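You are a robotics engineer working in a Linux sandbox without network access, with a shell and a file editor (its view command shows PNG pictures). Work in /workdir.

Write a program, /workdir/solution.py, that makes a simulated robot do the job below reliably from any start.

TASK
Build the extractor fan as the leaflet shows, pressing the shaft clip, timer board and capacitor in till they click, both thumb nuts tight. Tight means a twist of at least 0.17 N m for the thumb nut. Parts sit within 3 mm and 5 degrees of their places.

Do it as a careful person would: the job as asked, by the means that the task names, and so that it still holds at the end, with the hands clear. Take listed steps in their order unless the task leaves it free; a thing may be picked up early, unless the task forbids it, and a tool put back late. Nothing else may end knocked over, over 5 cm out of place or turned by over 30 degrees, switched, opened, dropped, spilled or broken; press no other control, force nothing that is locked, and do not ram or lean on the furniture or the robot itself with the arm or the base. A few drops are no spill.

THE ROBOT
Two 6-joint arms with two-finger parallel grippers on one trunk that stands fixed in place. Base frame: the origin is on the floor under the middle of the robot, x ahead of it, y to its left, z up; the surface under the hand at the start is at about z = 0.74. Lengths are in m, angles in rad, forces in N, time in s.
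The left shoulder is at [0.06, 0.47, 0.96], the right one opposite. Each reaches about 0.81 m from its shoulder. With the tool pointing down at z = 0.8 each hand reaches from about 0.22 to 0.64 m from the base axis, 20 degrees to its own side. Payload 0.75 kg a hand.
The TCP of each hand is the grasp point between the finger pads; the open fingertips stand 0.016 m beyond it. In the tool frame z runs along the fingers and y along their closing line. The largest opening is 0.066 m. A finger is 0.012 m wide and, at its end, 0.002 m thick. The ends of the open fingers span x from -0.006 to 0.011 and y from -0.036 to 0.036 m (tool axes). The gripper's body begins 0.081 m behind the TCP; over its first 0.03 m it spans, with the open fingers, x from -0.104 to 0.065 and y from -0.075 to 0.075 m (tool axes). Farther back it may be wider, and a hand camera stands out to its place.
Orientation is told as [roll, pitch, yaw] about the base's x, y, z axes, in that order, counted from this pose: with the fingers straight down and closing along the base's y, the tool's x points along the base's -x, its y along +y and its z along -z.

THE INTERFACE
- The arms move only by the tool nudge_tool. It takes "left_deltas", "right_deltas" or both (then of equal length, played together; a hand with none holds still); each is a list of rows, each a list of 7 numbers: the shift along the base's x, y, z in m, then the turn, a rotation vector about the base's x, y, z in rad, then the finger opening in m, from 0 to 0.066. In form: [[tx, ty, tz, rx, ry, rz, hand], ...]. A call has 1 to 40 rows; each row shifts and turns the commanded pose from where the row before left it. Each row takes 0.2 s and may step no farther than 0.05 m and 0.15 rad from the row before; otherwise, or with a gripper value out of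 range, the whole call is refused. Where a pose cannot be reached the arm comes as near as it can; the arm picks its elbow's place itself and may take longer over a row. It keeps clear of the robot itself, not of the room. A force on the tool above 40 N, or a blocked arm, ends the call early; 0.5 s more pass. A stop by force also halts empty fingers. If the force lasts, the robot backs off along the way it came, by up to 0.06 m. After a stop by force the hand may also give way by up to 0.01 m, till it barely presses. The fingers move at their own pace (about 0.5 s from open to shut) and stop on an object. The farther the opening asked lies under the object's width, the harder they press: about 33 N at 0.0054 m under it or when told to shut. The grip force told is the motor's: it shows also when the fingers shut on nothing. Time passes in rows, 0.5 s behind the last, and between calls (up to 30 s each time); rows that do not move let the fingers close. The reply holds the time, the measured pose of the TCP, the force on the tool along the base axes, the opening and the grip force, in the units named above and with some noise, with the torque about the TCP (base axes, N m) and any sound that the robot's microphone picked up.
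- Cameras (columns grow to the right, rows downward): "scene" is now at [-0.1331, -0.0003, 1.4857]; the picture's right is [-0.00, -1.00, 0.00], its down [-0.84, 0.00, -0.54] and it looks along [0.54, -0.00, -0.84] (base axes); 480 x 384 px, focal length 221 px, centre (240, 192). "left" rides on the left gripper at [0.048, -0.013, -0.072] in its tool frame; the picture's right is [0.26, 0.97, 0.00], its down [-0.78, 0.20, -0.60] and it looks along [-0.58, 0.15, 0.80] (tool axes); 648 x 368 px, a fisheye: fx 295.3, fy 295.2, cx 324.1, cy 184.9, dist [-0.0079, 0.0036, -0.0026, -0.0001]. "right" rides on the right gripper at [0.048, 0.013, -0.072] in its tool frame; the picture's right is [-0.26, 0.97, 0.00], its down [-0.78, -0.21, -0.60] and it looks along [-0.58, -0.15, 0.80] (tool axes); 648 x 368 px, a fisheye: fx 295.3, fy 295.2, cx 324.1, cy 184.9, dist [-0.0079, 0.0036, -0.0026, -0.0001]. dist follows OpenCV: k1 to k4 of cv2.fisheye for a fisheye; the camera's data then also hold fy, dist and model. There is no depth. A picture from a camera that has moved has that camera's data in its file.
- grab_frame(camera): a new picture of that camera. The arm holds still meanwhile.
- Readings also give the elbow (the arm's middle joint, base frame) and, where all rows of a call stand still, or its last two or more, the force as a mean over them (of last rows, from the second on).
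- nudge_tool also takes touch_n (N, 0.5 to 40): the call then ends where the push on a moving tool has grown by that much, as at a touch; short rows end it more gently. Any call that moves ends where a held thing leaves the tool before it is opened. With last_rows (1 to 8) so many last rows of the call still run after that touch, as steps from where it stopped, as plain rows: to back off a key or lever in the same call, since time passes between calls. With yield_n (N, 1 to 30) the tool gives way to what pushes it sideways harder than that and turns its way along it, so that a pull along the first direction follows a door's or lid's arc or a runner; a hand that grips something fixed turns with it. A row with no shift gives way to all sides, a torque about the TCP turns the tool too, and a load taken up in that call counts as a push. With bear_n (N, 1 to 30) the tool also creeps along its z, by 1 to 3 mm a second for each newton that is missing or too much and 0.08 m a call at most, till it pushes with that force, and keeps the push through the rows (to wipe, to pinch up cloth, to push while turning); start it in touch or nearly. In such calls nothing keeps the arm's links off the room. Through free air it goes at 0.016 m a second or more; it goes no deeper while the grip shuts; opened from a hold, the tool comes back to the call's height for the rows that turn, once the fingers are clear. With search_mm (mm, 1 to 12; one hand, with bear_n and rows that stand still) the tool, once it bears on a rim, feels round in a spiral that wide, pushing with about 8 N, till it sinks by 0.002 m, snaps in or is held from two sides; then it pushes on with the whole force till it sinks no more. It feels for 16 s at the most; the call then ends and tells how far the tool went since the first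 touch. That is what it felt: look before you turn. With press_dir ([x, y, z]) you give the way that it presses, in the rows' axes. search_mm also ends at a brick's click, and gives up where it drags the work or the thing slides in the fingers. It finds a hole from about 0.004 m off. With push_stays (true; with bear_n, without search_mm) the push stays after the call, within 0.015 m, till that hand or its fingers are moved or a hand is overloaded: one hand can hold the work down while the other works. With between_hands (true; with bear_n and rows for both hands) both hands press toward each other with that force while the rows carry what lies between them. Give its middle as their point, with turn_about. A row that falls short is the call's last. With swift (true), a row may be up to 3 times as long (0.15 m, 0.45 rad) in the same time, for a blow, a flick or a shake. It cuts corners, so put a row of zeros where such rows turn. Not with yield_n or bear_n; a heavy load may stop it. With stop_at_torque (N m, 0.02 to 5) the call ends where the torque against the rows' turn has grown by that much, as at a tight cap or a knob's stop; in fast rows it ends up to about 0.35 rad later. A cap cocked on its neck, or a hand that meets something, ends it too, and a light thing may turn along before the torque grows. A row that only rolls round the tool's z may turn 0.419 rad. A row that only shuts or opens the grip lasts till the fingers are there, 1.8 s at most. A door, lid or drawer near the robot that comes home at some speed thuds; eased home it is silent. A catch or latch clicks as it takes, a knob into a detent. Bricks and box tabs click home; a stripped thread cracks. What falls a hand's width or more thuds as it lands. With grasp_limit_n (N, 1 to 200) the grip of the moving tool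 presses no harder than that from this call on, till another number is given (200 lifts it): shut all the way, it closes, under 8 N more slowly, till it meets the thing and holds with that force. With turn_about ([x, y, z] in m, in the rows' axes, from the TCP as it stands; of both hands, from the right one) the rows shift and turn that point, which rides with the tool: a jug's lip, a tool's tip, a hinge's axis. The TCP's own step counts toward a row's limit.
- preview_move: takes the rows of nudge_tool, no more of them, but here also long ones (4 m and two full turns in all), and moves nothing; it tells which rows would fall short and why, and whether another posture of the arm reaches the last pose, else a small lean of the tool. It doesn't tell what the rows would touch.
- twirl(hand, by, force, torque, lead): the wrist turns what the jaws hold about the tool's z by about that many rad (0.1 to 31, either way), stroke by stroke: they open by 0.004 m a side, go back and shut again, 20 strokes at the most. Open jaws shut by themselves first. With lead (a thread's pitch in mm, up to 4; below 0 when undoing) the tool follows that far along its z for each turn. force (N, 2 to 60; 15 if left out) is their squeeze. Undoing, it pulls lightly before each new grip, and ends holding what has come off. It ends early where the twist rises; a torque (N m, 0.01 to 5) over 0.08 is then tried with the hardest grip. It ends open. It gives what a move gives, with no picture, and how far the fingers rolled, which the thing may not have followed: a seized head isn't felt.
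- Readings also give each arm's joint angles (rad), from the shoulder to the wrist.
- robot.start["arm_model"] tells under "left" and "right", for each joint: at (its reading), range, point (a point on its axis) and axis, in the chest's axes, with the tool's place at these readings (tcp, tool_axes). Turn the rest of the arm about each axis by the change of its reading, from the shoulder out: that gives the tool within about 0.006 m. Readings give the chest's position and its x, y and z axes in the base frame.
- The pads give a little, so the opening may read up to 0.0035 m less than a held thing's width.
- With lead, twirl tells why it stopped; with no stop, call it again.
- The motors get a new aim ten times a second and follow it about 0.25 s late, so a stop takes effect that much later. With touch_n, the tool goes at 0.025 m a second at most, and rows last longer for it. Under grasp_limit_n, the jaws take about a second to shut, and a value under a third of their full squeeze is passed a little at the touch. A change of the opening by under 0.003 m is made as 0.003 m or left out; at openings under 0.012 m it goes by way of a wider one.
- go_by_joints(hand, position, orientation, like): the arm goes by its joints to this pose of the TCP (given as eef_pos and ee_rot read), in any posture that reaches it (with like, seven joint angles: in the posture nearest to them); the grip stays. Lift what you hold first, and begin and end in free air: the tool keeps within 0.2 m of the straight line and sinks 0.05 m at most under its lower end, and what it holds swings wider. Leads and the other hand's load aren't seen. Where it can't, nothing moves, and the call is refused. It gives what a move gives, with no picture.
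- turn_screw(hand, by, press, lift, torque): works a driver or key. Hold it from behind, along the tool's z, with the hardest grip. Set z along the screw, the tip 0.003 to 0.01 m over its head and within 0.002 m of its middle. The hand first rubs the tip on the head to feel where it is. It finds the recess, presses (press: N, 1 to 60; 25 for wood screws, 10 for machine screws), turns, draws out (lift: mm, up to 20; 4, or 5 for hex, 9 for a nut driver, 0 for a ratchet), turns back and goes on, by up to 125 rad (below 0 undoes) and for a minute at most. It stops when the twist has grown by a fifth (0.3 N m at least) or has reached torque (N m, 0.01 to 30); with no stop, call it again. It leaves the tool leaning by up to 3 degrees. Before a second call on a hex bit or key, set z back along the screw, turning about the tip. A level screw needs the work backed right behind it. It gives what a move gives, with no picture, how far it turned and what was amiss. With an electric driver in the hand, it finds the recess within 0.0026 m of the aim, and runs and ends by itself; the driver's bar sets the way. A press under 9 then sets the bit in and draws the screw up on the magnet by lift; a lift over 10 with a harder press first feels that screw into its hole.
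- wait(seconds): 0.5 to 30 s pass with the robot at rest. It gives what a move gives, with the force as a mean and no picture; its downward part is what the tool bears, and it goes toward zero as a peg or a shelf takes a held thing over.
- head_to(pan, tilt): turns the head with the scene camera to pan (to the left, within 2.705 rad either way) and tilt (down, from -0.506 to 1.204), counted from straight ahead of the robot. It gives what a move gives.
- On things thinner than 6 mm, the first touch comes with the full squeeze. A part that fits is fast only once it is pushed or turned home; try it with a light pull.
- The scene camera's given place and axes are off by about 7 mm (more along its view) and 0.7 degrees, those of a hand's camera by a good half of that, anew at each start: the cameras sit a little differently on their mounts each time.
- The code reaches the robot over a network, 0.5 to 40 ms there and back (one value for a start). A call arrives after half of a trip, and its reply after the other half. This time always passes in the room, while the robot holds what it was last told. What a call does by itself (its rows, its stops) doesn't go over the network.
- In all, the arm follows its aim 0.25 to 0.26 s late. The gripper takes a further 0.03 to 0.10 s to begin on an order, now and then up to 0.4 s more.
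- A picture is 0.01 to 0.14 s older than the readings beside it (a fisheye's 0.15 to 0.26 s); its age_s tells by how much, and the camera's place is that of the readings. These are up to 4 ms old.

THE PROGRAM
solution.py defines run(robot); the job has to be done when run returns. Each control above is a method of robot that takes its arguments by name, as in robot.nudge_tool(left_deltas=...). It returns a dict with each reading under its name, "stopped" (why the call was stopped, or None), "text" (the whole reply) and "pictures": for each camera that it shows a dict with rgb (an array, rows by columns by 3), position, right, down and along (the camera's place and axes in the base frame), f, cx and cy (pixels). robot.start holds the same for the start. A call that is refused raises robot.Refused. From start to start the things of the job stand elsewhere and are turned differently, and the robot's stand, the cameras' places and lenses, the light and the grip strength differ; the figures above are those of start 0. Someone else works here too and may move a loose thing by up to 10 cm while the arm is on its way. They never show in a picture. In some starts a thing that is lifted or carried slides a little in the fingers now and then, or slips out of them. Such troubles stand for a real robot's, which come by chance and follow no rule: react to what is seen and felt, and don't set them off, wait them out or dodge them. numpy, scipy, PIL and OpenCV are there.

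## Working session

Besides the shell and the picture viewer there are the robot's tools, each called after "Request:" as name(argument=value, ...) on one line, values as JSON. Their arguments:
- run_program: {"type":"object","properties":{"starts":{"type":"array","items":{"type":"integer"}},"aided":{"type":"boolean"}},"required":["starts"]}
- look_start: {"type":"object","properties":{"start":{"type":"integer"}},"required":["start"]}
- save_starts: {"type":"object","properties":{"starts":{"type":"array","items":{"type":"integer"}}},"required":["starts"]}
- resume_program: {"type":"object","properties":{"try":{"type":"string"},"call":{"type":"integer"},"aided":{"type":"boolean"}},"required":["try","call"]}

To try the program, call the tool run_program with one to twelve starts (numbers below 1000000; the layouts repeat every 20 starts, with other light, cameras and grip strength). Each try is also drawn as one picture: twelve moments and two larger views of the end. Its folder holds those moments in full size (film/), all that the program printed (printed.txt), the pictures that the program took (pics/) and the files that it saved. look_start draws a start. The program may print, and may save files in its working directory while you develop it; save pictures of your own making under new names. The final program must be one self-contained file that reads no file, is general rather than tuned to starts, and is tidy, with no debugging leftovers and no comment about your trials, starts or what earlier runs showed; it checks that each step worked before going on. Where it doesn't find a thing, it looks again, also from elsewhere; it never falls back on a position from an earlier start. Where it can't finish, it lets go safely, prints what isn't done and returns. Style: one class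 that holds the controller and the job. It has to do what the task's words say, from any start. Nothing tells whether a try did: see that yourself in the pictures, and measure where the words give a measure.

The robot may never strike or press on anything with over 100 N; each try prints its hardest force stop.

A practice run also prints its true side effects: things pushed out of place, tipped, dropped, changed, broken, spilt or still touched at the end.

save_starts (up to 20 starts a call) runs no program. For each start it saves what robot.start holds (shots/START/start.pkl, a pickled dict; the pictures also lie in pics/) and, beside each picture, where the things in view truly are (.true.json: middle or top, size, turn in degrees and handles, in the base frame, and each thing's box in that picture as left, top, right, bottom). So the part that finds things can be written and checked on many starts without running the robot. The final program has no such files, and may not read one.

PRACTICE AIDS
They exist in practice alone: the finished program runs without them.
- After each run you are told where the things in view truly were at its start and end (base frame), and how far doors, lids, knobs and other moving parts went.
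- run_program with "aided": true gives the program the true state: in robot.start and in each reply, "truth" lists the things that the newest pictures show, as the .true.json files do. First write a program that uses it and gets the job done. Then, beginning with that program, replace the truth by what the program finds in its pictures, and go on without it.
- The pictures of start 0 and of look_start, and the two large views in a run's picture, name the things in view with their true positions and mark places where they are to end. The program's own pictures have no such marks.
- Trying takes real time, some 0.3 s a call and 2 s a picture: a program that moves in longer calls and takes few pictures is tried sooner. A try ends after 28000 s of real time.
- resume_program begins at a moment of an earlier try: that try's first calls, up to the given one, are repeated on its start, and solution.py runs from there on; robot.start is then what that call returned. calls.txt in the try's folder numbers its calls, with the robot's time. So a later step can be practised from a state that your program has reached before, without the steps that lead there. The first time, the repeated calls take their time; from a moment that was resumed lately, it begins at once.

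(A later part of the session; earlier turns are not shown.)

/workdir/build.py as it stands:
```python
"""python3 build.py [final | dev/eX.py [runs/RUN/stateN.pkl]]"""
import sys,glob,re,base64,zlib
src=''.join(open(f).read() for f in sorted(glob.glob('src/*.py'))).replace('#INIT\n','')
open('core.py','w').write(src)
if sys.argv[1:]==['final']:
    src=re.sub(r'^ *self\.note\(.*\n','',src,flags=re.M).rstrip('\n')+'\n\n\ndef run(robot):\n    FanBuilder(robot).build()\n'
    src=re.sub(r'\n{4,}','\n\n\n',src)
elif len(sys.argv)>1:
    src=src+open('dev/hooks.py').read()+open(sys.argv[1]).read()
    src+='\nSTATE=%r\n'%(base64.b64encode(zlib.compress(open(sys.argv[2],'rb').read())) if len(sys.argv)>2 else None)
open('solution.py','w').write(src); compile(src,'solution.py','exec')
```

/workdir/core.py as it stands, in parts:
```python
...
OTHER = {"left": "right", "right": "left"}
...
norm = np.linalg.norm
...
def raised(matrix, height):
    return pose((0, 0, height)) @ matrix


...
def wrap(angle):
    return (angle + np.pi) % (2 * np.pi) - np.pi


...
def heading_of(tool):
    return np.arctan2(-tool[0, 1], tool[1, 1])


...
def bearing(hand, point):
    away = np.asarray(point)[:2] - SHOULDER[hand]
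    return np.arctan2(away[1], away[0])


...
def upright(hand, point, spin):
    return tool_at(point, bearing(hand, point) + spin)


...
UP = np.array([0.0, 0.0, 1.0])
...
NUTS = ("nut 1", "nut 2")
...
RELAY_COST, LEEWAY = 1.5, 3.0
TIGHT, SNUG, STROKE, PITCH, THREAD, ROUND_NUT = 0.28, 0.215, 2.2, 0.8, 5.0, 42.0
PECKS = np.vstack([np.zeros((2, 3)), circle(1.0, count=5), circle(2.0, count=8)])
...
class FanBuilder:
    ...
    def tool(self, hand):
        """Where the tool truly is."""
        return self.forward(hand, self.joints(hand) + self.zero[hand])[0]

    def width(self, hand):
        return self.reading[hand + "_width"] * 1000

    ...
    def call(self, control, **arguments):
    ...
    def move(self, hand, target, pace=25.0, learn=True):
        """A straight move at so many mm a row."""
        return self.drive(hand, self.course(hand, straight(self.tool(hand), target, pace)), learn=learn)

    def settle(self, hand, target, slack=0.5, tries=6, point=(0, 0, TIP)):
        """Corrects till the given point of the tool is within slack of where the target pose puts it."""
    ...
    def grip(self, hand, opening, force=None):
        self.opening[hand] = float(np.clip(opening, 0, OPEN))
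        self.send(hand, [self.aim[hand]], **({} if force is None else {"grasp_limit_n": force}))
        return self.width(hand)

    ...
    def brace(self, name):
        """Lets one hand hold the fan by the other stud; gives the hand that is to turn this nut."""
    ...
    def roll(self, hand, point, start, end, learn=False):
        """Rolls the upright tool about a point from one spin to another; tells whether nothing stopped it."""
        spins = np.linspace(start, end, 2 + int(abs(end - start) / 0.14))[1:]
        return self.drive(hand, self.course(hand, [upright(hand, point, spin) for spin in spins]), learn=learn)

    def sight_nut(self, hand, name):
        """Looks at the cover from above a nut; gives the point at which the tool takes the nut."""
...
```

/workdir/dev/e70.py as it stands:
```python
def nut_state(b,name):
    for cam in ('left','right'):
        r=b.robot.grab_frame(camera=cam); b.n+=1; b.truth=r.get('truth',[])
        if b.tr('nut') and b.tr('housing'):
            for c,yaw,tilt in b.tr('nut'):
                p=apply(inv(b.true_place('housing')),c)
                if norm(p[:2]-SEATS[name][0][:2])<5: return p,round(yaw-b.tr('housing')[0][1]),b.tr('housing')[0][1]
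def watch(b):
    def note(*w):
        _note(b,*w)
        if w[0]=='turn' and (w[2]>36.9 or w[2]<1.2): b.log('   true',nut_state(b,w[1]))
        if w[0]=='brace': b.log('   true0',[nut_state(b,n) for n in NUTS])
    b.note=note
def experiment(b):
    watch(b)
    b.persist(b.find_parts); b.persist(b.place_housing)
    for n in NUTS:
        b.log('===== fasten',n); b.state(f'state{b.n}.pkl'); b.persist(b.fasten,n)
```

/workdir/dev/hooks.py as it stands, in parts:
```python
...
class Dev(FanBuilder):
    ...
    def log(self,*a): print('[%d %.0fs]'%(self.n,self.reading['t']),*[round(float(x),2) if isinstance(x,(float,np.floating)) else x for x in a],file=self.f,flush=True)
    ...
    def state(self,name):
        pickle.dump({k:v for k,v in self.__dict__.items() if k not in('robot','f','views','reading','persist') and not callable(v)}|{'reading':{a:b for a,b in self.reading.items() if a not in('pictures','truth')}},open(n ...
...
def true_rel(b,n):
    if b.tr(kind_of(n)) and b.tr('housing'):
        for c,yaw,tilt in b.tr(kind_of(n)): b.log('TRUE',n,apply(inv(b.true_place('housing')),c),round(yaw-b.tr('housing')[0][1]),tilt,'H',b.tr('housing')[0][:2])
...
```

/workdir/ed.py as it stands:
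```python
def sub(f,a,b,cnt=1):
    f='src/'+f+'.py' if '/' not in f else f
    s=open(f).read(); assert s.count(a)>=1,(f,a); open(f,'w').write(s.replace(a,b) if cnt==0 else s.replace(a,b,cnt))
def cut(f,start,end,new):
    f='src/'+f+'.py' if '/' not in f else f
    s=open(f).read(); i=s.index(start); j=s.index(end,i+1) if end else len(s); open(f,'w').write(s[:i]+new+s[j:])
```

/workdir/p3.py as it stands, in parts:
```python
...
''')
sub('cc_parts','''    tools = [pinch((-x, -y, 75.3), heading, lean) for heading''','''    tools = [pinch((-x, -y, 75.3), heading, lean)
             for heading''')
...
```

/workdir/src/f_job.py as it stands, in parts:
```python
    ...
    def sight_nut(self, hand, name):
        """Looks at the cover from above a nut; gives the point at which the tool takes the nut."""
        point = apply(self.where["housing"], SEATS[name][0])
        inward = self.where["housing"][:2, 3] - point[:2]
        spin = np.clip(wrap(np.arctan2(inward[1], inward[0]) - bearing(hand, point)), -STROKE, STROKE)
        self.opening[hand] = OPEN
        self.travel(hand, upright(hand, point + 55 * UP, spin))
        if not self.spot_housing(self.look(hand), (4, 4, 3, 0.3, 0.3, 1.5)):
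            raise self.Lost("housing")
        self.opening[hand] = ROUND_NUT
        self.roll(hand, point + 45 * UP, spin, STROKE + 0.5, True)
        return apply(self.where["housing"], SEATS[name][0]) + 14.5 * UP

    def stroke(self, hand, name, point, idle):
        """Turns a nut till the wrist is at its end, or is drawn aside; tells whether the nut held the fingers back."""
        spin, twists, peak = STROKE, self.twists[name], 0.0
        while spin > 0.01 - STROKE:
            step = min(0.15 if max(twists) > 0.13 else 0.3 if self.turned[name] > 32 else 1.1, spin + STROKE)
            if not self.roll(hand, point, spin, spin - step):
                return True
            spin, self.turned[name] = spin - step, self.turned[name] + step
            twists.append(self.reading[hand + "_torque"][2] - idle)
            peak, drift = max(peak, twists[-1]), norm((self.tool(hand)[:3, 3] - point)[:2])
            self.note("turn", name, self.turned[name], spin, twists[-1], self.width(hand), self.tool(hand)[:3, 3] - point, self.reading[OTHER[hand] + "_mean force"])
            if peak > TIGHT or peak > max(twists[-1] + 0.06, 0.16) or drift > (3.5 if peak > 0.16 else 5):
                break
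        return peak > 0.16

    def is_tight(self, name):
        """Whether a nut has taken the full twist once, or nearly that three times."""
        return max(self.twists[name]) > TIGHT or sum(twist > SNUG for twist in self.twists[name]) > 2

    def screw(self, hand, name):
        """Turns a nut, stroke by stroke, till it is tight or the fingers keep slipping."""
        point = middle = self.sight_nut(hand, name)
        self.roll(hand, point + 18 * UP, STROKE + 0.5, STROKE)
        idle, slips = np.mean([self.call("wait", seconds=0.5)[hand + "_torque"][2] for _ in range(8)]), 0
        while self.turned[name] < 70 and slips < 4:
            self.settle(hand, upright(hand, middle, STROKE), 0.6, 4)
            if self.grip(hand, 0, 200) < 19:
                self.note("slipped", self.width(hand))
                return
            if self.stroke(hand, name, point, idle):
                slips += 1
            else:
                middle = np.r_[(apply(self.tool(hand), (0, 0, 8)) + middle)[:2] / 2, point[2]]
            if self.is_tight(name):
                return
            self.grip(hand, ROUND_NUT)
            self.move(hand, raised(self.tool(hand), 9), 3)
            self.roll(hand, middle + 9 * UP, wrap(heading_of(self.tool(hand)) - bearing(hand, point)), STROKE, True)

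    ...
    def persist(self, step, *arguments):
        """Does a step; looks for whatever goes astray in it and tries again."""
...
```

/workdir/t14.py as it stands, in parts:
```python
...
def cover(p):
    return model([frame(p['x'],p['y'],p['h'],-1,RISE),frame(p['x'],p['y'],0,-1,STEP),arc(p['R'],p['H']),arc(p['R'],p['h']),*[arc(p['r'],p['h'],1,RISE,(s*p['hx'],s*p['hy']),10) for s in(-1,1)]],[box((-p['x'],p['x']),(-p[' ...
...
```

View /workdir/pics/m.png

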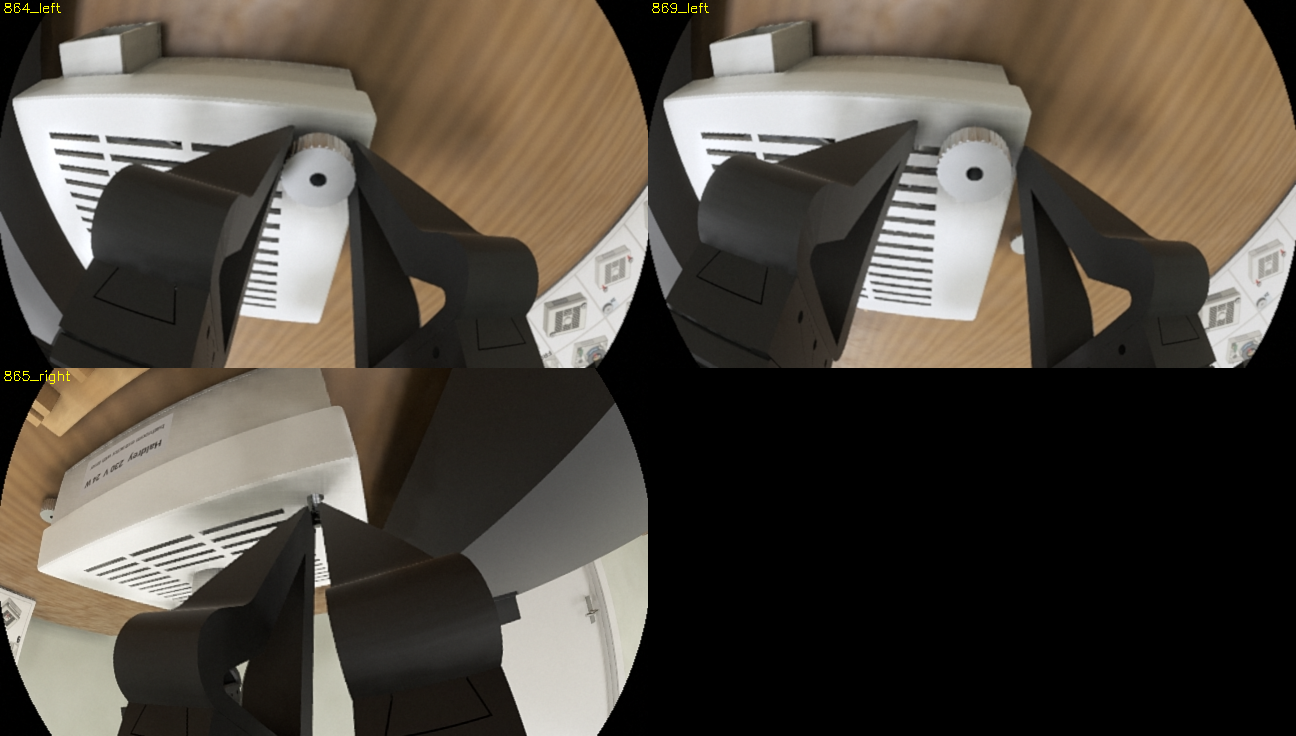

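```bash
cd /workdir && sed '/^def experiment/,$d' dev/e70.py > dev/e73.py && cat >> dev/e73.py <<'EOF'
def tw(b,h,k=5): 
    R=[b.call('wait',seconds=0.5) for _ in range(k)]
    return np.mean([r[h+'_torque'][2] for r in R]),np.mean([r[h+'_mean force'] for r in R],0)
def sweep(b,h,n,point,spins,idle):
    b.settle(h,upright(h,point,spins[0]),0.4,5); b.grip(h,0,200); b.log('grip',b.width(h),tw(b,h)[0]-idle,nut_state(b,n))
    for a,c in zip(spins[:-1],spins[1:]):
        b.roll(h,point,a,c); t,f=tw(b,h); d=b.tool(h)[:3,3]-point
        b.log('spin',c,'twist %.3f'%(t-idle),f,b.width(h),d,nut_state(b,n)[1:])
        if norm(d[:2])>4: break
    b.grip(h,ROUND_NUT); return c
def experiment(b):
    n='nut 2'
    h=b.brace(n); point=b.sight_nut(h,n)+3*UP
    b.roll(h,point+18*UP,STROKE+0.5,0); idle=tw(b,h,8)[0]; b.log('idle',idle)
    b.state(f'state{b.n}.pkl')
    c=sweep(b,h,n,point,-0.06*np.arange(9),idle)
    b.roll(h,point,c,-1.2,True)
    c=sweep(b,h,n,point,np.r_[-1.2+0.15*np.arange(20),1.65-0.1*np.arange(1,36)],idle)
    b.state(f'state{b.n}.pkl')
EOF
python3 build.py dev/e73.py runs/048_start1006/state1119.pkl
```

```text
(no output)
```

Request:
resume_program(try="048_start1006", call=1119, aided=true)

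```text
start 1006: the program ran to its end; ended at 1964 s after 45 calls; force stops 0; side effects: wf housing is still touched; wf nut1 is still touched; picture: runs/052_start1006/film.png
truly, at the start (base frame, m): fan housing middle [0.567, 0.04, 0.782], turned 171.0 degrees; draught flap middle [0.361, -0.107, 0.781], turned -80.0 degrees; rubber motor mount middle [0.411, 0.17, 0.748], turned -71.0 degrees; fan motor middle [0.412, -0.002, 0.763], turned -32.0 degrees; blue impeller middle [0.582, 0.3, 0.75], turned 109.0 degrees; grey inlet ring middle [0.404, 0.286, 0.747], turned -178.0 degrees; round lint filter middle [0.365, -0.203, 0.747], turned 11.0 degrees; grille cover middle [0.678, -0.242, 0.76], turned -91.0 degrees; red shaft clip middle [0.708, 0.18, 0.746], turned -160.0 degrees; timer board middle [0.402, -0.099, 0.779], turned -170.0 degrees; capacitor middle [0.413, -0.285, 0.752], turned -10.0 degrees; thumb nut middle [0.456, 0.426, 0.747], turned -128.0 degrees; thumb nut middle [0.507, -0.131, 0.747], turned 73.0 degrees; small slotted holder middle [0.384, -0.103, 0.756], turned -80.0 degrees
truly, at the end (base frame, m): fan housing middle [0.344, 0.052, 0.782], turned -168.0 degrees; grey inlet ring middle [0.363, 0.068, 0.797], turned 154.0 degrees; round lint filter middle [0.363, 0.068, 0.8], turned -37.0 degrees; grille cover middle [0.341, 0.064, 0.806], turned 12.0 degrees; timer board middle [0.271, 0.083, 0.775], turned -168.0 degrees; capacitor middle [0.289, 0.026, 0.771], turned 47.0 degrees; thumb nut middle [0.429, 0.193, 0.747], turned 163.0 degrees; thumb nut middle [0.281, -0.011, 0.819], turned 91.0 degrees; small slotted holder middle [0.383, -0.103, 0.756], turned -80.0 degrees
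EXC eriment
    c=sweep(b,h,n,point,-0.06*np.arange(9),idle)
  File "solution.py", line 2094, in sweep
    b.log('spin',c,'twist %.3f'%(t-idle),f,b.width(h),d,nut_state(b,n)[1:])
                                                        ~~~~~~~~~~~~~~^^^^
TypeError: 'NoneType' object is not subscriptable
```

```bash
cd /workdir && cut -c1-170 runs/052_start1006/out.txt | head -20; ls runs/052_start1006/pics runs/052_start1006/film; tail -3 runs/048_start1006/calls.txt; sed -n '1110,1125p' runs/052_start1006/calls.txt
```

```text
[1122 1906s] spot cover [ 2.31  2.68 -0.6 ] [ 0.14  0.21 -2.08] found 221 match 0.78
[1130 1915s] brace right 0.14 0.4 22.7 [ 0.32 -0.24 -0.8 ]
[1133 1924s] spot cover [0.52 0.51 0.95] [ 0.1  -0.27  0.18] found 255 match 0.78
[1143 1945s] idle 0.04
[1156 1957s] grip 3.7 -0.04 None
[1164 1964s] Traceback (most recent call last):
  File "solution.py", line 2057, in run
    try: experiment(b)
         ~~~~~~~~~~^^^
  File "solution.py", line 2102, in experiment
    c=sweep(b,h,n,point,-0.06*np.arange(9),idle)
  File "solution.py", line 2094, in sweep
    b.log('spin',c,'twist %.3f'%(t-idle),f,b.width(h),d,nut_state(b,n)[1:])
                                                        ~~~~~~~~~~~~~~^^^^
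TypeError: 'NoneType' object is not subscriptable

[1164 1964s] cpu 0.51
runs/052_start1006/film:
00_1536s.png
01_1536s.png
02_1623s.png
03_1623s.png
04_1709s.png
05_1709s.png
06_1800s.png
07_1800s.png
08_1896s.png
09_1896s.png
10_1964s.png
11_1964s.png

runs/052_start1006/pics:
1186_right.json
1186_right.png
1197_left.json
1197_left.png
1219_left.json
1219_left.png
1220_right.json
1220_right.png
1227_left.json
1227_left.png
1228_right.json
1228_right.png
1119 1897.4 s nudge_tool
1120 1905.2 s nudge_tool
1121 1910.2 s nudge_tool
1110 1883.1 s nudge_tool
1111 1884.4 s nudge_tool
1112 1885.8 s nudge_tool
1113 1887.1 s nudge_tool
1114 1888.5 s nudge_tool
1115 1889.8 s nudge_tool
1116 1891.2 s nudge_tool
1117 1893.1 s nudge_tool
1118 1894.3 s nudge_tool
1119 1896.2 s nudge_tool
1120 1904.0 s nudge_tool
1121 1905.6 s nudge_tool
1122 1905.6 s grab_frame
1123 1906.9 s nudge_tool
1124 1908.0 s nudge_tool
1125 1909.2 s nudge_tool
```

View /workdir/runs/052_start1006/film.png

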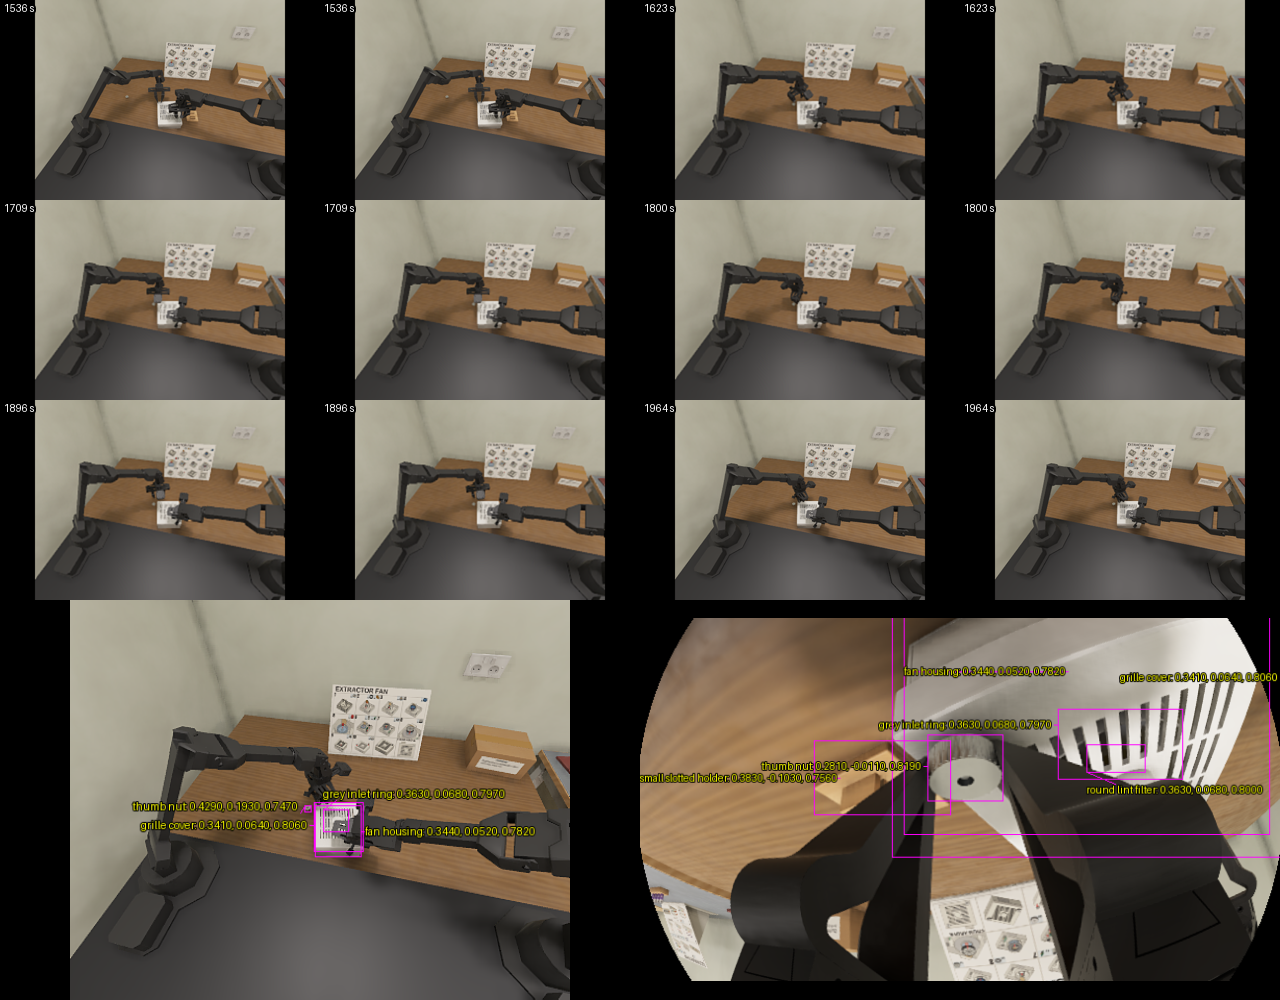

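```bash
cd /workdir && cp -r src src_048 && cat > /tmp/p.py <<'EOF'
from ed import *
sub('cc_parts','TIGHT, SNUG, STROKE, PITCH, THREAD, ROUND_NUT = 0.28, 0.215, 2.2, 0.8, 5.0, 42.0',
'''# The nuts: twists (N m), the wrist's roll to either side and the turn before which none can be home (rad), then the
# thread's pitch and length and the fingers' opening round a nut.
TIGHT, SNUG, STROKE, RUN_DOWN, PITCH, THREAD, ROUND_NUT = 0.28, 0.215, 2.2, 34.0, 0.8, 5.0, 42.0''')
sub('f_job','+ 14.5 * UP','+ 17 * UP')
cut('f_job','    def stroke(self','    def is_tight','''    def stroke(self, hand, name, point, idle):
        """Turns a nut till the wrist is at its end, or is drawn aside; tells whether the nut held the fingers back."""
        spin, twists, peak = STROKE, self.twists[name], 0.0
        while spin > 0.01 - STROKE:
            step = min(0.15 if max(twists) > 0.13 else 0.3 if self.turned[name] > RUN_DOWN else 1.1, spin + STROKE)
            if not self.roll(hand, point, spin, spin - step):
                return True
            spin, self.turned[name] = spin - step, self.turned[name] + step
            twist, drift = self.reading[hand + "_torque"][2] - idle, norm((self.tool(hand)[:3, 3] - point)[:2])
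            if self.turned[name] > RUN_DOWN:
                twists.append(twist)
            peak = max(peak, twist)
            self.note("turn", name, self.turned[name], spin, twist, self.width(hand), self.tool(hand)[:3, 3] - point, self.reading[OTHER[hand] + "_mean force"], self.reading[hand + "_mean force"])
            if peak > TIGHT or peak > max(twist + 0.06, 0.16) or drift > (3.5 if peak > 0.16 else 5):
                break
        return peak > 0.16

''')
sub('f_job','''                slips += 1
            else:''','''                slips += 1
                if self.turned[name] < RUN_DOWN:
                    point, middle = point + 1.5 * UP, middle + 1.5 * UP
            else:''')
sub('f_job','"""Turns a nut, stroke by stroke, till it is tight or the fingers keep slipping."""','"""Turns a nut till it is tight or the fingers keep slipping; takes it higher up if they rub on the cover."""')
EOF
PYTHONPATH=. python3 /tmp/p.py; cat ed.py; grep -n "def stroke" -A45 src/f_job.py | cut -c1-130 | head -50
sed '/^def experiment/,$d' dev/e70.py > dev/e73.py && cat >> dev/e73.py <<'EOF'
def tw(b,h,k=4): 
    R=[b.call('wait',seconds=0.5) for _ in range(k)]
    return np.mean([r[h+'_torque'][2] for r in R]),np.mean([r[h+'_mean force'] for r in R],0)
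def sweep(b,h,n,point,spins,idle):
    b.settle(h,upright(h,point,spins[0]),0.4,5); b.grip(h,0,200); b.log('grip',b.width(h),tw(b,h)[0]-idle,nut_state(b,n))
    for a,c in zip(spins[:-1],spins[1:]):
        b.roll(h,point,a,c); t,f=tw(b,h); d=b.tool(h)[:3,3]-point
        b.log('spin',c,'twist %.3f'%(t-idle),f,b.width(h),d,(nut_state(b,n) or [0])[1:])
        if norm(d[:2])>4.5: break
    b.grip(h,ROUND_NUT); return c
def experiment(b):
    screw,sight,P=b.screw,b.sight_nut,[]
    def s(h,n): P.append(sight(h,n)); return P[-1]
    def sc(h,n):
        b.log('true0',nut_state(b,n)); screw(h,n); b.log('true1',nut_state(b,n))
        T=np.array(b.twists[n]); k=np.argmax(T>0.225) if T.max()>0.225 else len(T)
        if ((T[:k]>0.11).sum()>=4):
            b.log('SOFT',h,n); point=P[-1]
            b.grip(h,ROUND_NUT); b.move(h,raised(b.tool(h),9),3)
            b.roll(h,point+9*UP,wrap(heading_of(b.tool(h))-bearing(h,point)),-1.0,True); idle=tw(b,h,10)[0]
            c=sweep(b,h,n,point,np.r_[-1.0+0.2*np.arange(13),1.4-0.12*np.arange(1,27)],idle)
    b.sight_nut,b.screw=s,sc
    b.persist(b.find_parts); b.persist(b.place_housing); b.persist(b.install,'cover')
    for n in NUTS:
        b.log('===== fasten',n); b.state(f'state{b.n}.pkl'); b.persist(b.fasten,n); true_rel(b,n)
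EOF
python3 build.py dev/e73.py
```

```text
def sub(f,a,b,cnt=1):
    f='src/'+f+'.py' if '/' not in f else f
    s=open(f).read(); assert s.count(a)>=1,(f,a); open(f,'w').write(s.replace(a,b) if cnt==0 else s.replace(a,b,cnt))
def cut(f,start,end,new):
    f='src/'+f+'.py' if '/' not in f else f
    s=open(f).read(); i=s.index(start); j=s.index(end,i+1) if end else len(s); open(f,'w').write(s[:i]+new+s[j:])
200:    def stroke(self, hand, name, point, idle):
201-        """Turns a nut till the wrist is at its end, or is drawn aside; tells whether the nut held the fingers back."""
202-        spin, twists, peak = STROKE, self.twists[name], 0.0
203-        while spin > 0.01 - STROKE:
204-            step = min(0.15 if max(twists) > 0.13 else 0.3 if self.turned[name] > RUN_DOWN else 1.1, spin + STROKE)
205-            if not self.roll(hand, point, spin, spin - step):
206-                return True
207-            spin, self.turned[name] = spin - step, self.turned[name] + step
208-            twist, drift = self.reading[hand + "_torque"][2] - idle, norm((self.tool(hand)[:3, 3] - point)[:2])
209-            if self.turned[name] > RUN_DOWN:
210-                twists.append(twist)
211-            peak = max(peak, twist)
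212-            self.note("turn", name, self.turned[name], spin, twist, self.width(hand), self.tool(hand)[:3, 3] - point, self.rea
213-            if peak > TIGHT or peak > max(twist + 0.06, 0.16) or drift > (3.5 if peak > 0.16 else 5):
214-                break
215-        return peak > 0.16
216-
217-    def is_tight(self, name):
218-        """Whether a nut has taken the full twist once, or nearly that three times."""
219-        return max(self.twists[name]) > TIGHT or sum(twist > SNUG for twist in self.twists[name]) > 2
220-
221-    def screw(self, hand, name):
222-        """Turns a nut till it is tight or the fingers keep slipping; takes it higher up if they rub on the cover."""
223-        point = middle = self.sight_nut(hand, name)
224-        self.roll(hand, point + 18 * UP, STROKE + 0.5, STROKE)
225-        idle, slips = np.mean([self.call("wait", seconds=0.5)[hand + "_torque"][2] for _ in range(8)]), 0
226-        while self.turned[name] < 70 and slips < 4:
227-            self.settle(hand, upright(hand, middle, STROKE), 0.6, 4)
228-            if self.grip(hand, 0, 200) < 19:
229-                self.note("slipped", self.width(hand))
230-                return
231-            if self.stroke(hand, name, point, idle):
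232-                slips += 1
233-                if self.turned[name] < RUN_DOWN:
234-                    point, middle = point + 1.5 * UP, middle + 1.5 * UP
235-            else:
236-                middle = np.r_[(apply(self.tool(hand), (0, 0, 8)) + middle)[:2] / 2, point[2]]
237-            if self.is_tight(name):
238-                return
239-            self.grip(hand, ROUND_NUT)
240-            self.move(hand, raised(self.tool(hand), 9), 3)
241-            self.roll(hand, middle + 9 * UP, wrap(heading_of(self.tool(hand)) - bearing(hand, point)), STROKE, True)
242-
243-    def fasten(self, name):
244-        """Puts a thumb nut on its stud and screws it tight while the other hand holds the fan."""
245-        for _ in range(4):
```

Request:
run_program(starts=[1002,1006,1009,1010,1014,120,129,136], aided=true)

```text
start 1002: the program ran to its end; ended at 1599 s after 1120 calls; force stops 0; side effects: none; picture: runs/053_start1002/film.png
truly, at the start (base frame, m): fan housing middle [0.569, 0.069, 0.782], turned 173.0 degrees; draught flap middle [0.328, -0.082, 0.781], turned -80.0 degrees; rubber motor mount middle [0.421, 0.555, 0.748], turned -167.0 degrees; fan motor middle [0.346, 0.06, 0.763], turned -62.0 degrees; blue impeller middle [0.474, 0.274, 0.75], turned -14.0 degrees; grey inlet ring middle [0.623, 0.284, 0.747], turned -105.0 degrees; round lint filter middle [0.467, -0.237, 0.747], turned 7.0 degrees; grille cover middle [0.608, -0.149, 0.76], turned 92.0 degrees; red shaft clip middle [0.341, 0.226, 0.746], turned 76.0 degrees; timer board middle [0.369, -0.075, 0.779], turned -170.0 degrees; capacitor middle [0.469, -0.134, 0.752], turned 127.0 degrees; thumb nut middle [0.455, 0.368, 0.747], turned -41.0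 degrees; thumb nut middle [0.361, 0.391, 0.747], turned 2.0 degrees; small slotted holder middle [0.351, -0.078, 0.756], turned -80.0 degrees
truly, at the end (base frame, m): fan housing middle [0.331, 0.077, 0.782], turned -2.0 degrees; draught flap middle [0.328, -0.082, 0.781], turned -80.0 degrees; rubber motor mount middle [0.421, 0.555, 0.748], turned -167.0 degrees; fan motor middle [0.386, 0.182, 0.763], turned -46.0 degrees; blue impeller middle [0.474, 0.274, 0.75], turned -14.0 degrees; grey inlet ring middle [0.623, 0.284, 0.747], turned -105.0 degrees; round lint filter middle [0.467, -0.237, 0.747], turned 7.0 degrees; grille cover middle [0.33, 0.066, 0.806], turned 179.0 degrees; red shaft clip middle [0.341, 0.226, 0.746], turned 76.0 degrees; timer board middle [0.369, -0.075, 0.779], turned -170.0 degrees; capacitor middle [0.469, -0.134, 0.752], turned 127.0 degrees; thumb nut middle [0.407, 0.124, 0.819], turned -72.0 degrees; thumb nut middle [0.254, 0.008, 0.819], turned -55.0 degrees; small slotted holder middle [0.351, -0.078, 0.756], turned -80.0 degrees; leaflet middle [0.829, 0.092, 0.873], turned -94.0 degrees

start 1006: the program ran to its end; ended at 1086 s after 561 calls; force stops 0; side effects: none; picture: runs/053_start1006/film.png
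truly, at the start (base frame, m): fan housing middle [0.567, 0.04, 0.782], turned 171.0 degrees; draught flap middle [0.361, -0.107, 0.781], turned -80.0 degrees; rubber motor mount middle [0.411, 0.17, 0.748], turned -71.0 degrees; fan motor middle [0.412, -0.002, 0.763], turned -32.0 degrees; blue impeller middle [0.582, 0.3, 0.75], turned 109.0 degrees; grey inlet ring middle [0.404, 0.286, 0.747], turned -178.0 degrees; round lint filter middle [0.365, -0.203, 0.747], turned 11.0 degrees; grille cover middle [0.678, -0.242, 0.76], turned -91.0 degrees; red shaft clip middle [0.708, 0.18, 0.746], turned -160.0 degrees; timer board middle [0.402, -0.099, 0.779], turned -170.0 degrees; capacitor middle [0.413, -0.285, 0.752], turned -10.0 degrees; thumb nut middle [0.456, 0.426, 0.747], turned -128.0 degrees; thumb nut middle [0.507, -0.131, 0.747], turned 73.0 degrees; small slotted holder middle [0.384, -0.103, 0.756], turned -80.0 degrees
truly, at the end (base frame, m): fan housing middle [0.345, 0.051, 0.782], turned -165.0 degrees; draught flap middle [0.361, -0.107, 0.781], turned -80.0 degrees; rubber motor mount middle [0.454, 0.183, 0.748], turned -59.0 degrees; fan motor middle [0.486, -0.057, 0.763], turned -47.0 degrees; blue impeller middle [0.582, 0.3, 0.75], turned 109.0 degrees; grey inlet ring middle [0.404, 0.286, 0.747], turned -178.0 degrees; round lint filter middle [0.365, -0.203, 0.747], turned 11.0 degrees; grille cover middle [0.341, 0.062, 0.806], turned 15.0 degrees; red shaft clip middle [0.708, 0.18, 0.746], turned -160.0 degrees; timer board middle [0.402, -0.099, 0.779], turned -170.0 degrees; capacitor middle [0.413, -0.285, 0.752], turned -10.0 degrees; thumb nut middle [0.398, 0.14, 0.819], turned -172.0 degrees; thumb nut middle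 [0.285, -0.016, 0.819], turned 108.0 degrees; small slotted holder middle [0.384, -0.103, 0.756], turned -80.0 degrees

start 1009: the program ran to its end; ended at 1079 s after 569 calls; force stops 0; side effects: none; picture: runs/053_start1009/film.png
truly, at the start (base frame, m): fan housing middle [0.549, 0.06, 0.782], turned -93.0 degrees; draught flap middle [0.492, -0.111, 0.781], turned -97.0 degrees; rubber motor mount middle [0.377, 0.158, 0.748], turned -21.0 degrees; fan motor middle [0.346, 0.273, 0.763], turned 63.0 degrees; blue impeller middle [0.332, 0.399, 0.75], turned -13.0 degrees; grey inlet ring middle [0.6, 0.423, 0.747], turned 115.0 degrees; round lint filter middle [0.37, -0.05, 0.747], turned 127.0 degrees; grille cover middle [0.701, -0.212, 0.76], turned 156.0 degrees; red shaft clip middle [0.536, 0.279, 0.746], turned -71.0 degrees; timer board middle [0.533, -0.116, 0.779], turned 173.0 degrees; capacitor middle [0.521, -0.339, 0.752], turned -31.0 degrees; thumb nut middle [0.348, 0.068, 0.747], turned 84.0 degrees; thumb nut middle [0.432, 0.357, 0.747], turned 178.0 degrees; small slotted holder middle [0.514, -0.114, 0.756], turned -97.0 degrees
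truly, at the end (base frame, m): fan housing middle [0.326, -0.07, 0.782], turned -91.0 degrees; draught flap middle [0.492, -0.111, 0.781], turned -97.0 degrees; rubber motor mount middle [0.3, 0.181, 0.748], turned -20.0 degrees; fan motor middle [0.346, 0.273, 0.763], turned 63.0 degrees; blue impeller middle [0.332, 0.399, 0.75], turned -13.0 degrees; grey inlet ring middle [0.6, 0.423, 0.747], turned 115.0 degrees; round lint filter middle [0.359, -0.214, 0.747], turned 115.0 degrees; grille cover middle [0.315, -0.069, 0.806], turned 89.0 degrees; red shaft clip middle [0.536, 0.279, 0.746], turned -71.0 degrees; timer board middle [0.533, -0.116, 0.779], turned 173.0 degrees; capacitor middle [0.521, -0.339, 0.752], turned -31.0 degrees; thumb nut middle [0.373, -0.146, 0.819], turned 103.0 degrees; thumb nut middle [0.257, 0.007, 0.819], turned 105.0 degrees; small slotted holder middle [0.514, -0.114, 0.756], turned -97.0 degrees

start 1010: the program ran to its end; ended at 1043 s after 538 calls; force stops 0; side effects: none; picture: runs/053_start1010/film.png
truly, at the start (base frame, m): fan housing middle [0.593, 0.178, 0.782], turned 72.0 degrees; draught flap middle [0.379, -0.013, 0.781], turned -92.0 degrees; rubber motor mount middle [0.578, 0.478, 0.748], turned 37.0 degrees; fan motor middle [0.576, 0.379, 0.763], turned -115.0 degrees; blue impeller middle [0.471, 0.63, 0.75], turned 17.0 degrees; grey inlet ring middle [0.627, 0.599, 0.747], turned 113.0 degrees; round lint filter middle [0.353, -0.221, 0.747], turned -95.0 degrees; grille cover middle [0.635, -0.125, 0.76], turned 80.0 degrees; red shaft clip middle [0.695, 0.322, 0.746], turned 151.0 degrees; timer board middle [0.421, -0.014, 0.779], turned 178.0 degrees; capacitor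 middle [0.515, 0.019, 0.752], turned -168.0 degrees; thumb nut middle [0.217, 0.324, 0.747], turned -79.0 degrees; thumb nut middle [0.447, 0.277, 0.747], turned -147.0 degrees; small slotted holder middle [0.402, -0.013, 0.756], turned -92.0 degrees
truly, at the end (base frame, m): fan housing middle [0.326, 0.127, 0.782], turned 29.0 degrees; rubber motor mount middle [0.578, 0.478, 0.748], turned 37.0 degrees; blue impeller middle [0.471, 0.63, 0.75], turned 17.0 degrees; grey inlet ring middle [0.627, 0.599, 0.747], turned 113.0 degrees; round lint filter middle [0.353, -0.221, 0.747], turned -95.0 degrees; grille cover middle [0.332, 0.117, 0.806], turned 29.0 degrees; red shaft clip middle [0.695, 0.322, 0.746], turned 151.0 degrees; timer board middle [0.421, -0.014, 0.779], turned 178.0 degrees; capacitor middle [0.515, 0.019, 0.752], turned -168.0 degrees; thumb nut middle [0.369, 0.206, 0.819], turned 105.0 degrees; thumb nut middle [0.295, 0.029, 0.819], turned 174.0 degrees; small slotted holder middle [0.402, -0.013, 0.756], turned -92.0 degrees

start 1014: the program ran to its end; ended at 1431 s after 905 calls; force stops 0; side effects: none; picture: runs/053_start1014/film.png
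truly, at the start (base frame, m): fan housing middle [0.418, 0.341, 0.782], turned 2.0 degrees; draught flap middle [0.55, 0.105, 0.781], turned -64.0 degrees; rubber motor mount middle [0.429, 0.166, 0.748], turned -155.0 degrees; fan motor middle [0.571, 0.331, 0.763], turned -138.0 degrees; blue impeller middle [0.319, 0.558, 0.75], turned 142.0 degrees; grey inlet ring middle [0.616, 0.455, 0.747], turned 144.0 degrees; round lint filter middle [0.39, -0.18, 0.747], turned -83.0 degrees; grille cover middle [0.565, -0.057, 0.76], turned -11.0 degrees; timer board middle [0.587, 0.124, 0.779], turned -154.0 degrees; capacitor middle [0.439, 0.083, 0.752], turned -126.0 degrees; thumb nut middle [0.481, 0.542, 0.747], turned -146.0 degrees; small slotted holder middle [0.57, 0.115, 0.756], turned -64.0 degrees
truly, at the end (base frame, m): fan housing middle [0.309, 0.049, 0.782], turned 80.0 degrees; rubber motor mount middle [0.429, 0.166, 0.748], turned -155.0 degrees; fan motor middle [0.571, 0.331, 0.763], turned -138.0 degrees; blue impeller middle [0.319, 0.558, 0.75], turned 142.0 degrees; grey inlet ring middle [0.616, 0.455, 0.747], turned 144.0 degrees; round lint filter middle [0.39, -0.18, 0.747], turned -83.0 degrees; grille cover middle [0.32, 0.047, 0.806], turned 80.0 degrees; timer board middle [0.587, 0.124, 0.779], turned -154.0 degrees; capacitor middle [0.439, 0.083, 0.752], turned -126.0 degrees; thumb nut middle [0.366, -0.037, 0.819], turned -19.0 degrees; thumb nut middle [0.275, 0.132, 0.819], turned -154.0 degrees; small slotted holder middle [0.57, 0.115, 0.756], turned -64.0 degrees

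start 120: the program ran to its end; ended at 1031 s after 534 calls; force stops 0; side effects: none; picture: runs/053_start120/film.png
truly, at the start (base frame, m): fan housing middle [0.628, 0.126, 0.782], turned 81.0 degrees; draught flap middle [0.514, -0.051, 0.781], turned -96.0 degrees; rubber motor mount middle [0.423, 0.221, 0.748], turned -94.0 degrees; fan motor middle [0.38, 0.08, 0.763], turned 76.0 degrees; blue impeller middle [0.449, 0.456, 0.75], turned -55.0 degrees; grey inlet ring middle [0.617, 0.58, 0.747], turned -163.0 degrees; round lint filter middle [0.344, -0.171, 0.747], turned 98.0 degrees; grille cover middle [0.612, -0.231, 0.76], turned -12.0 degrees; red shaft clip middle [0.434, 0.374, 0.746], turned -164.0 degrees; timer board middle [0.555, -0.055, 0.779], turned 174.0 degrees; capacitor middle [0.43, -0.06, 0.752], turned 105.0 degrees; thumb nut middle [0.507, 0.338, 0.747], turned -108.0 degrees; thumb nut middle [0.453, 0.126, 0.747], turned 91.0 degrees; small slotted holder middle [0.536, -0.053, 0.756], turned -96.0 degrees
truly, at the end (base frame, m): fan housing middle [0.312, 0.051, 0.782], turned -165.0 degrees; draught flap middle [0.514, -0.051, 0.781], turned -96.0 degrees; rubber motor mount middle [0.423, 0.221, 0.748], turned -94.0 degrees; fan motor middle [0.359, 0.209, 0.763], turned 76.0 degrees; blue impeller middle [0.449, 0.456, 0.75], turned -55.0 degrees; grey inlet ring middle [0.617, 0.58, 0.747], turned -163.0 degrees; round lint filter middle [0.344, -0.171, 0.747], turned 98.0 degrees; grille cover middle [0.309, 0.062, 0.806], turned 15.0 degrees; timer board middle [0.555, -0.055, 0.779], turned 174.0 degrees; capacitor middle [0.43, -0.06, 0.752], turned 105.0 degrees; thumb nut middle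 [0.366, 0.139, 0.819], turned 121.0 degrees; thumb nut middle [0.252, -0.015, 0.819], turned 87.0 degrees; small slotted holder middle [0.536, -0.053, 0.756], turned -96.0 degrees

start 129: the program ran to its end; ended at 1063 s after 563 calls; force stops 0; side effects: none; picture: runs/053_start129/film.png
truly, at the start (base frame, m): fan housing middle [0.549, 0.06, 0.782], turned -93.0 degrees; draught flap middle [0.492, -0.111, 0.781], turned -97.0 degrees; rubber motor mount middle [0.377, 0.158, 0.748], turned -21.0 degrees; fan motor middle [0.346, 0.273, 0.763], turned 63.0 degrees; blue impeller middle [0.332, 0.399, 0.75], turned -13.0 degrees; grey inlet ring middle [0.6, 0.423, 0.747], turned 115.0 degrees; round lint filter middle [0.37, -0.05, 0.747], turned 127.0 degrees; grille cover middle [0.701, -0.212, 0.76], turned 156.0 degrees; red shaft clip middle [0.536, 0.279, 0.746], turned -71.0 degrees; timer board middle [0.533, -0.116, 0.779], turned 173.0 degrees; capacitor middle [0.521, -0.339, 0.752], turned -31.0 degrees; thumb nut middle [0.348, 0.068, 0.747], turned 84.0 degrees; thumb nut middle [0.432, 0.357, 0.747], turned 178.0 degrees; small slotted holder middle [0.514, -0.114, 0.756], turned -97.0 degrees
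truly, at the end (base frame, m): fan housing middle [0.315, -0.075, 0.782], turned -86.0 degrees; draught flap middle [0.492, -0.111, 0.781], turned -97.0 degrees; rubber motor mount middle [0.377, 0.158, 0.748], turned -21.0 degrees; fan motor middle [0.346, 0.273, 0.763], turned 63.0 degrees; blue impeller middle [0.332, 0.399, 0.75], turned -13.0 degrees; grey inlet ring middle [0.6, 0.423, 0.747], turned 115.0 degrees; round lint filter middle [0.36, -0.213, 0.747], turned 112.0 degrees; grille cover middle [0.303, -0.076, 0.806], turned 94.0 degrees; red shaft clip middle [0.536, 0.279, 0.746], turned -71.0 degrees; timer board middle [0.533, -0.116, 0.779], turned 173.0 degrees; capacitor middle [0.521, -0.339, 0.752], turned -31.0 degrees; thumb nut middle [0.369, -0.146, 0.819], turned -177.0 degrees; thumb nut middle [0.238, -0.005, 0.819], turned 123.0 degrees; small slotted holder middle [0.514, -0.114, 0.756], turned -97.0 degrees

start 136: the program ran to its end; ended at 1100 s after 571 calls; force stops 0; side effects: none; picture: runs/053_start136/film.png
truly, at the start (base frame, m): fan housing middle [0.354, 0.134, 0.782], turned 88.0 degrees; draught flap middle [0.433, -0.056, 0.781], turned -101.0 degrees; rubber motor mount middle [0.323, -0.045, 0.748], turned 155.0 degrees; fan motor middle [0.358, 0.362, 0.763], turned -85.0 degrees; blue impeller middle [0.345, 0.48, 0.75], turned 0.0 degrees; grey inlet ring middle [0.503, 0.365, 0.747], turned -22.0 degrees; round lint filter middle [0.468, -0.245, 0.747], turned 0.0 degrees; grille cover middle [0.609, -0.123, 0.76], turned 88.0 degrees; red shaft clip middle [0.579, 0.485, 0.746], turned 155.0 degrees; timer board middle [0.474, -0.064, 0.779], turned 169.0 degrees; capacitor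 middle [0.503, 0.101, 0.752], turned 170.0 degrees; thumb nut middle [0.514, 0.248, 0.747], turned 5.0 degrees; thumb nut middle [0.56, 0.156, 0.747], turned 56.0 degrees; small slotted holder middle [0.456, -0.061, 0.756], turned -101.0 degrees
truly, at the end (base frame, m): fan housing middle [0.329, 0.058, 0.782], turned -106.0 degrees; draught flap middle [0.433, -0.056, 0.781], turned -101.0 degrees; rubber motor mount middle [0.303, -0.088, 0.748], turned 139.0 degrees; fan motor middle [0.358, 0.362, 0.763], turned -85.0 degrees; blue impeller middle [0.345, 0.48, 0.75], turned 0.0 degrees; grey inlet ring middle [0.503, 0.365, 0.747], turned -22.0 degrees; round lint filter middle [0.468, -0.245, 0.747], turned 0.0 degrees; grille cover middle [0.318, 0.061, 0.806], turned 74.0 degrees; red shaft clip middle [0.579, 0.485, 0.746], turned 155.0 degrees; timer board middle [0.474, -0.064, 0.779], turned 169.0 degrees; capacitor middle [0.503, 0.101, 0.752], turned 170.0 degrees; thumb nut middle [0.354, -0.028, 0.819], turned -19.0 degrees; thumb nut middle [0.281, 0.15, 0.819], turned 11.0 degrees; small slotted holder middle [0.456, -0.061, 0.756], turned -101.0 degrees
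```

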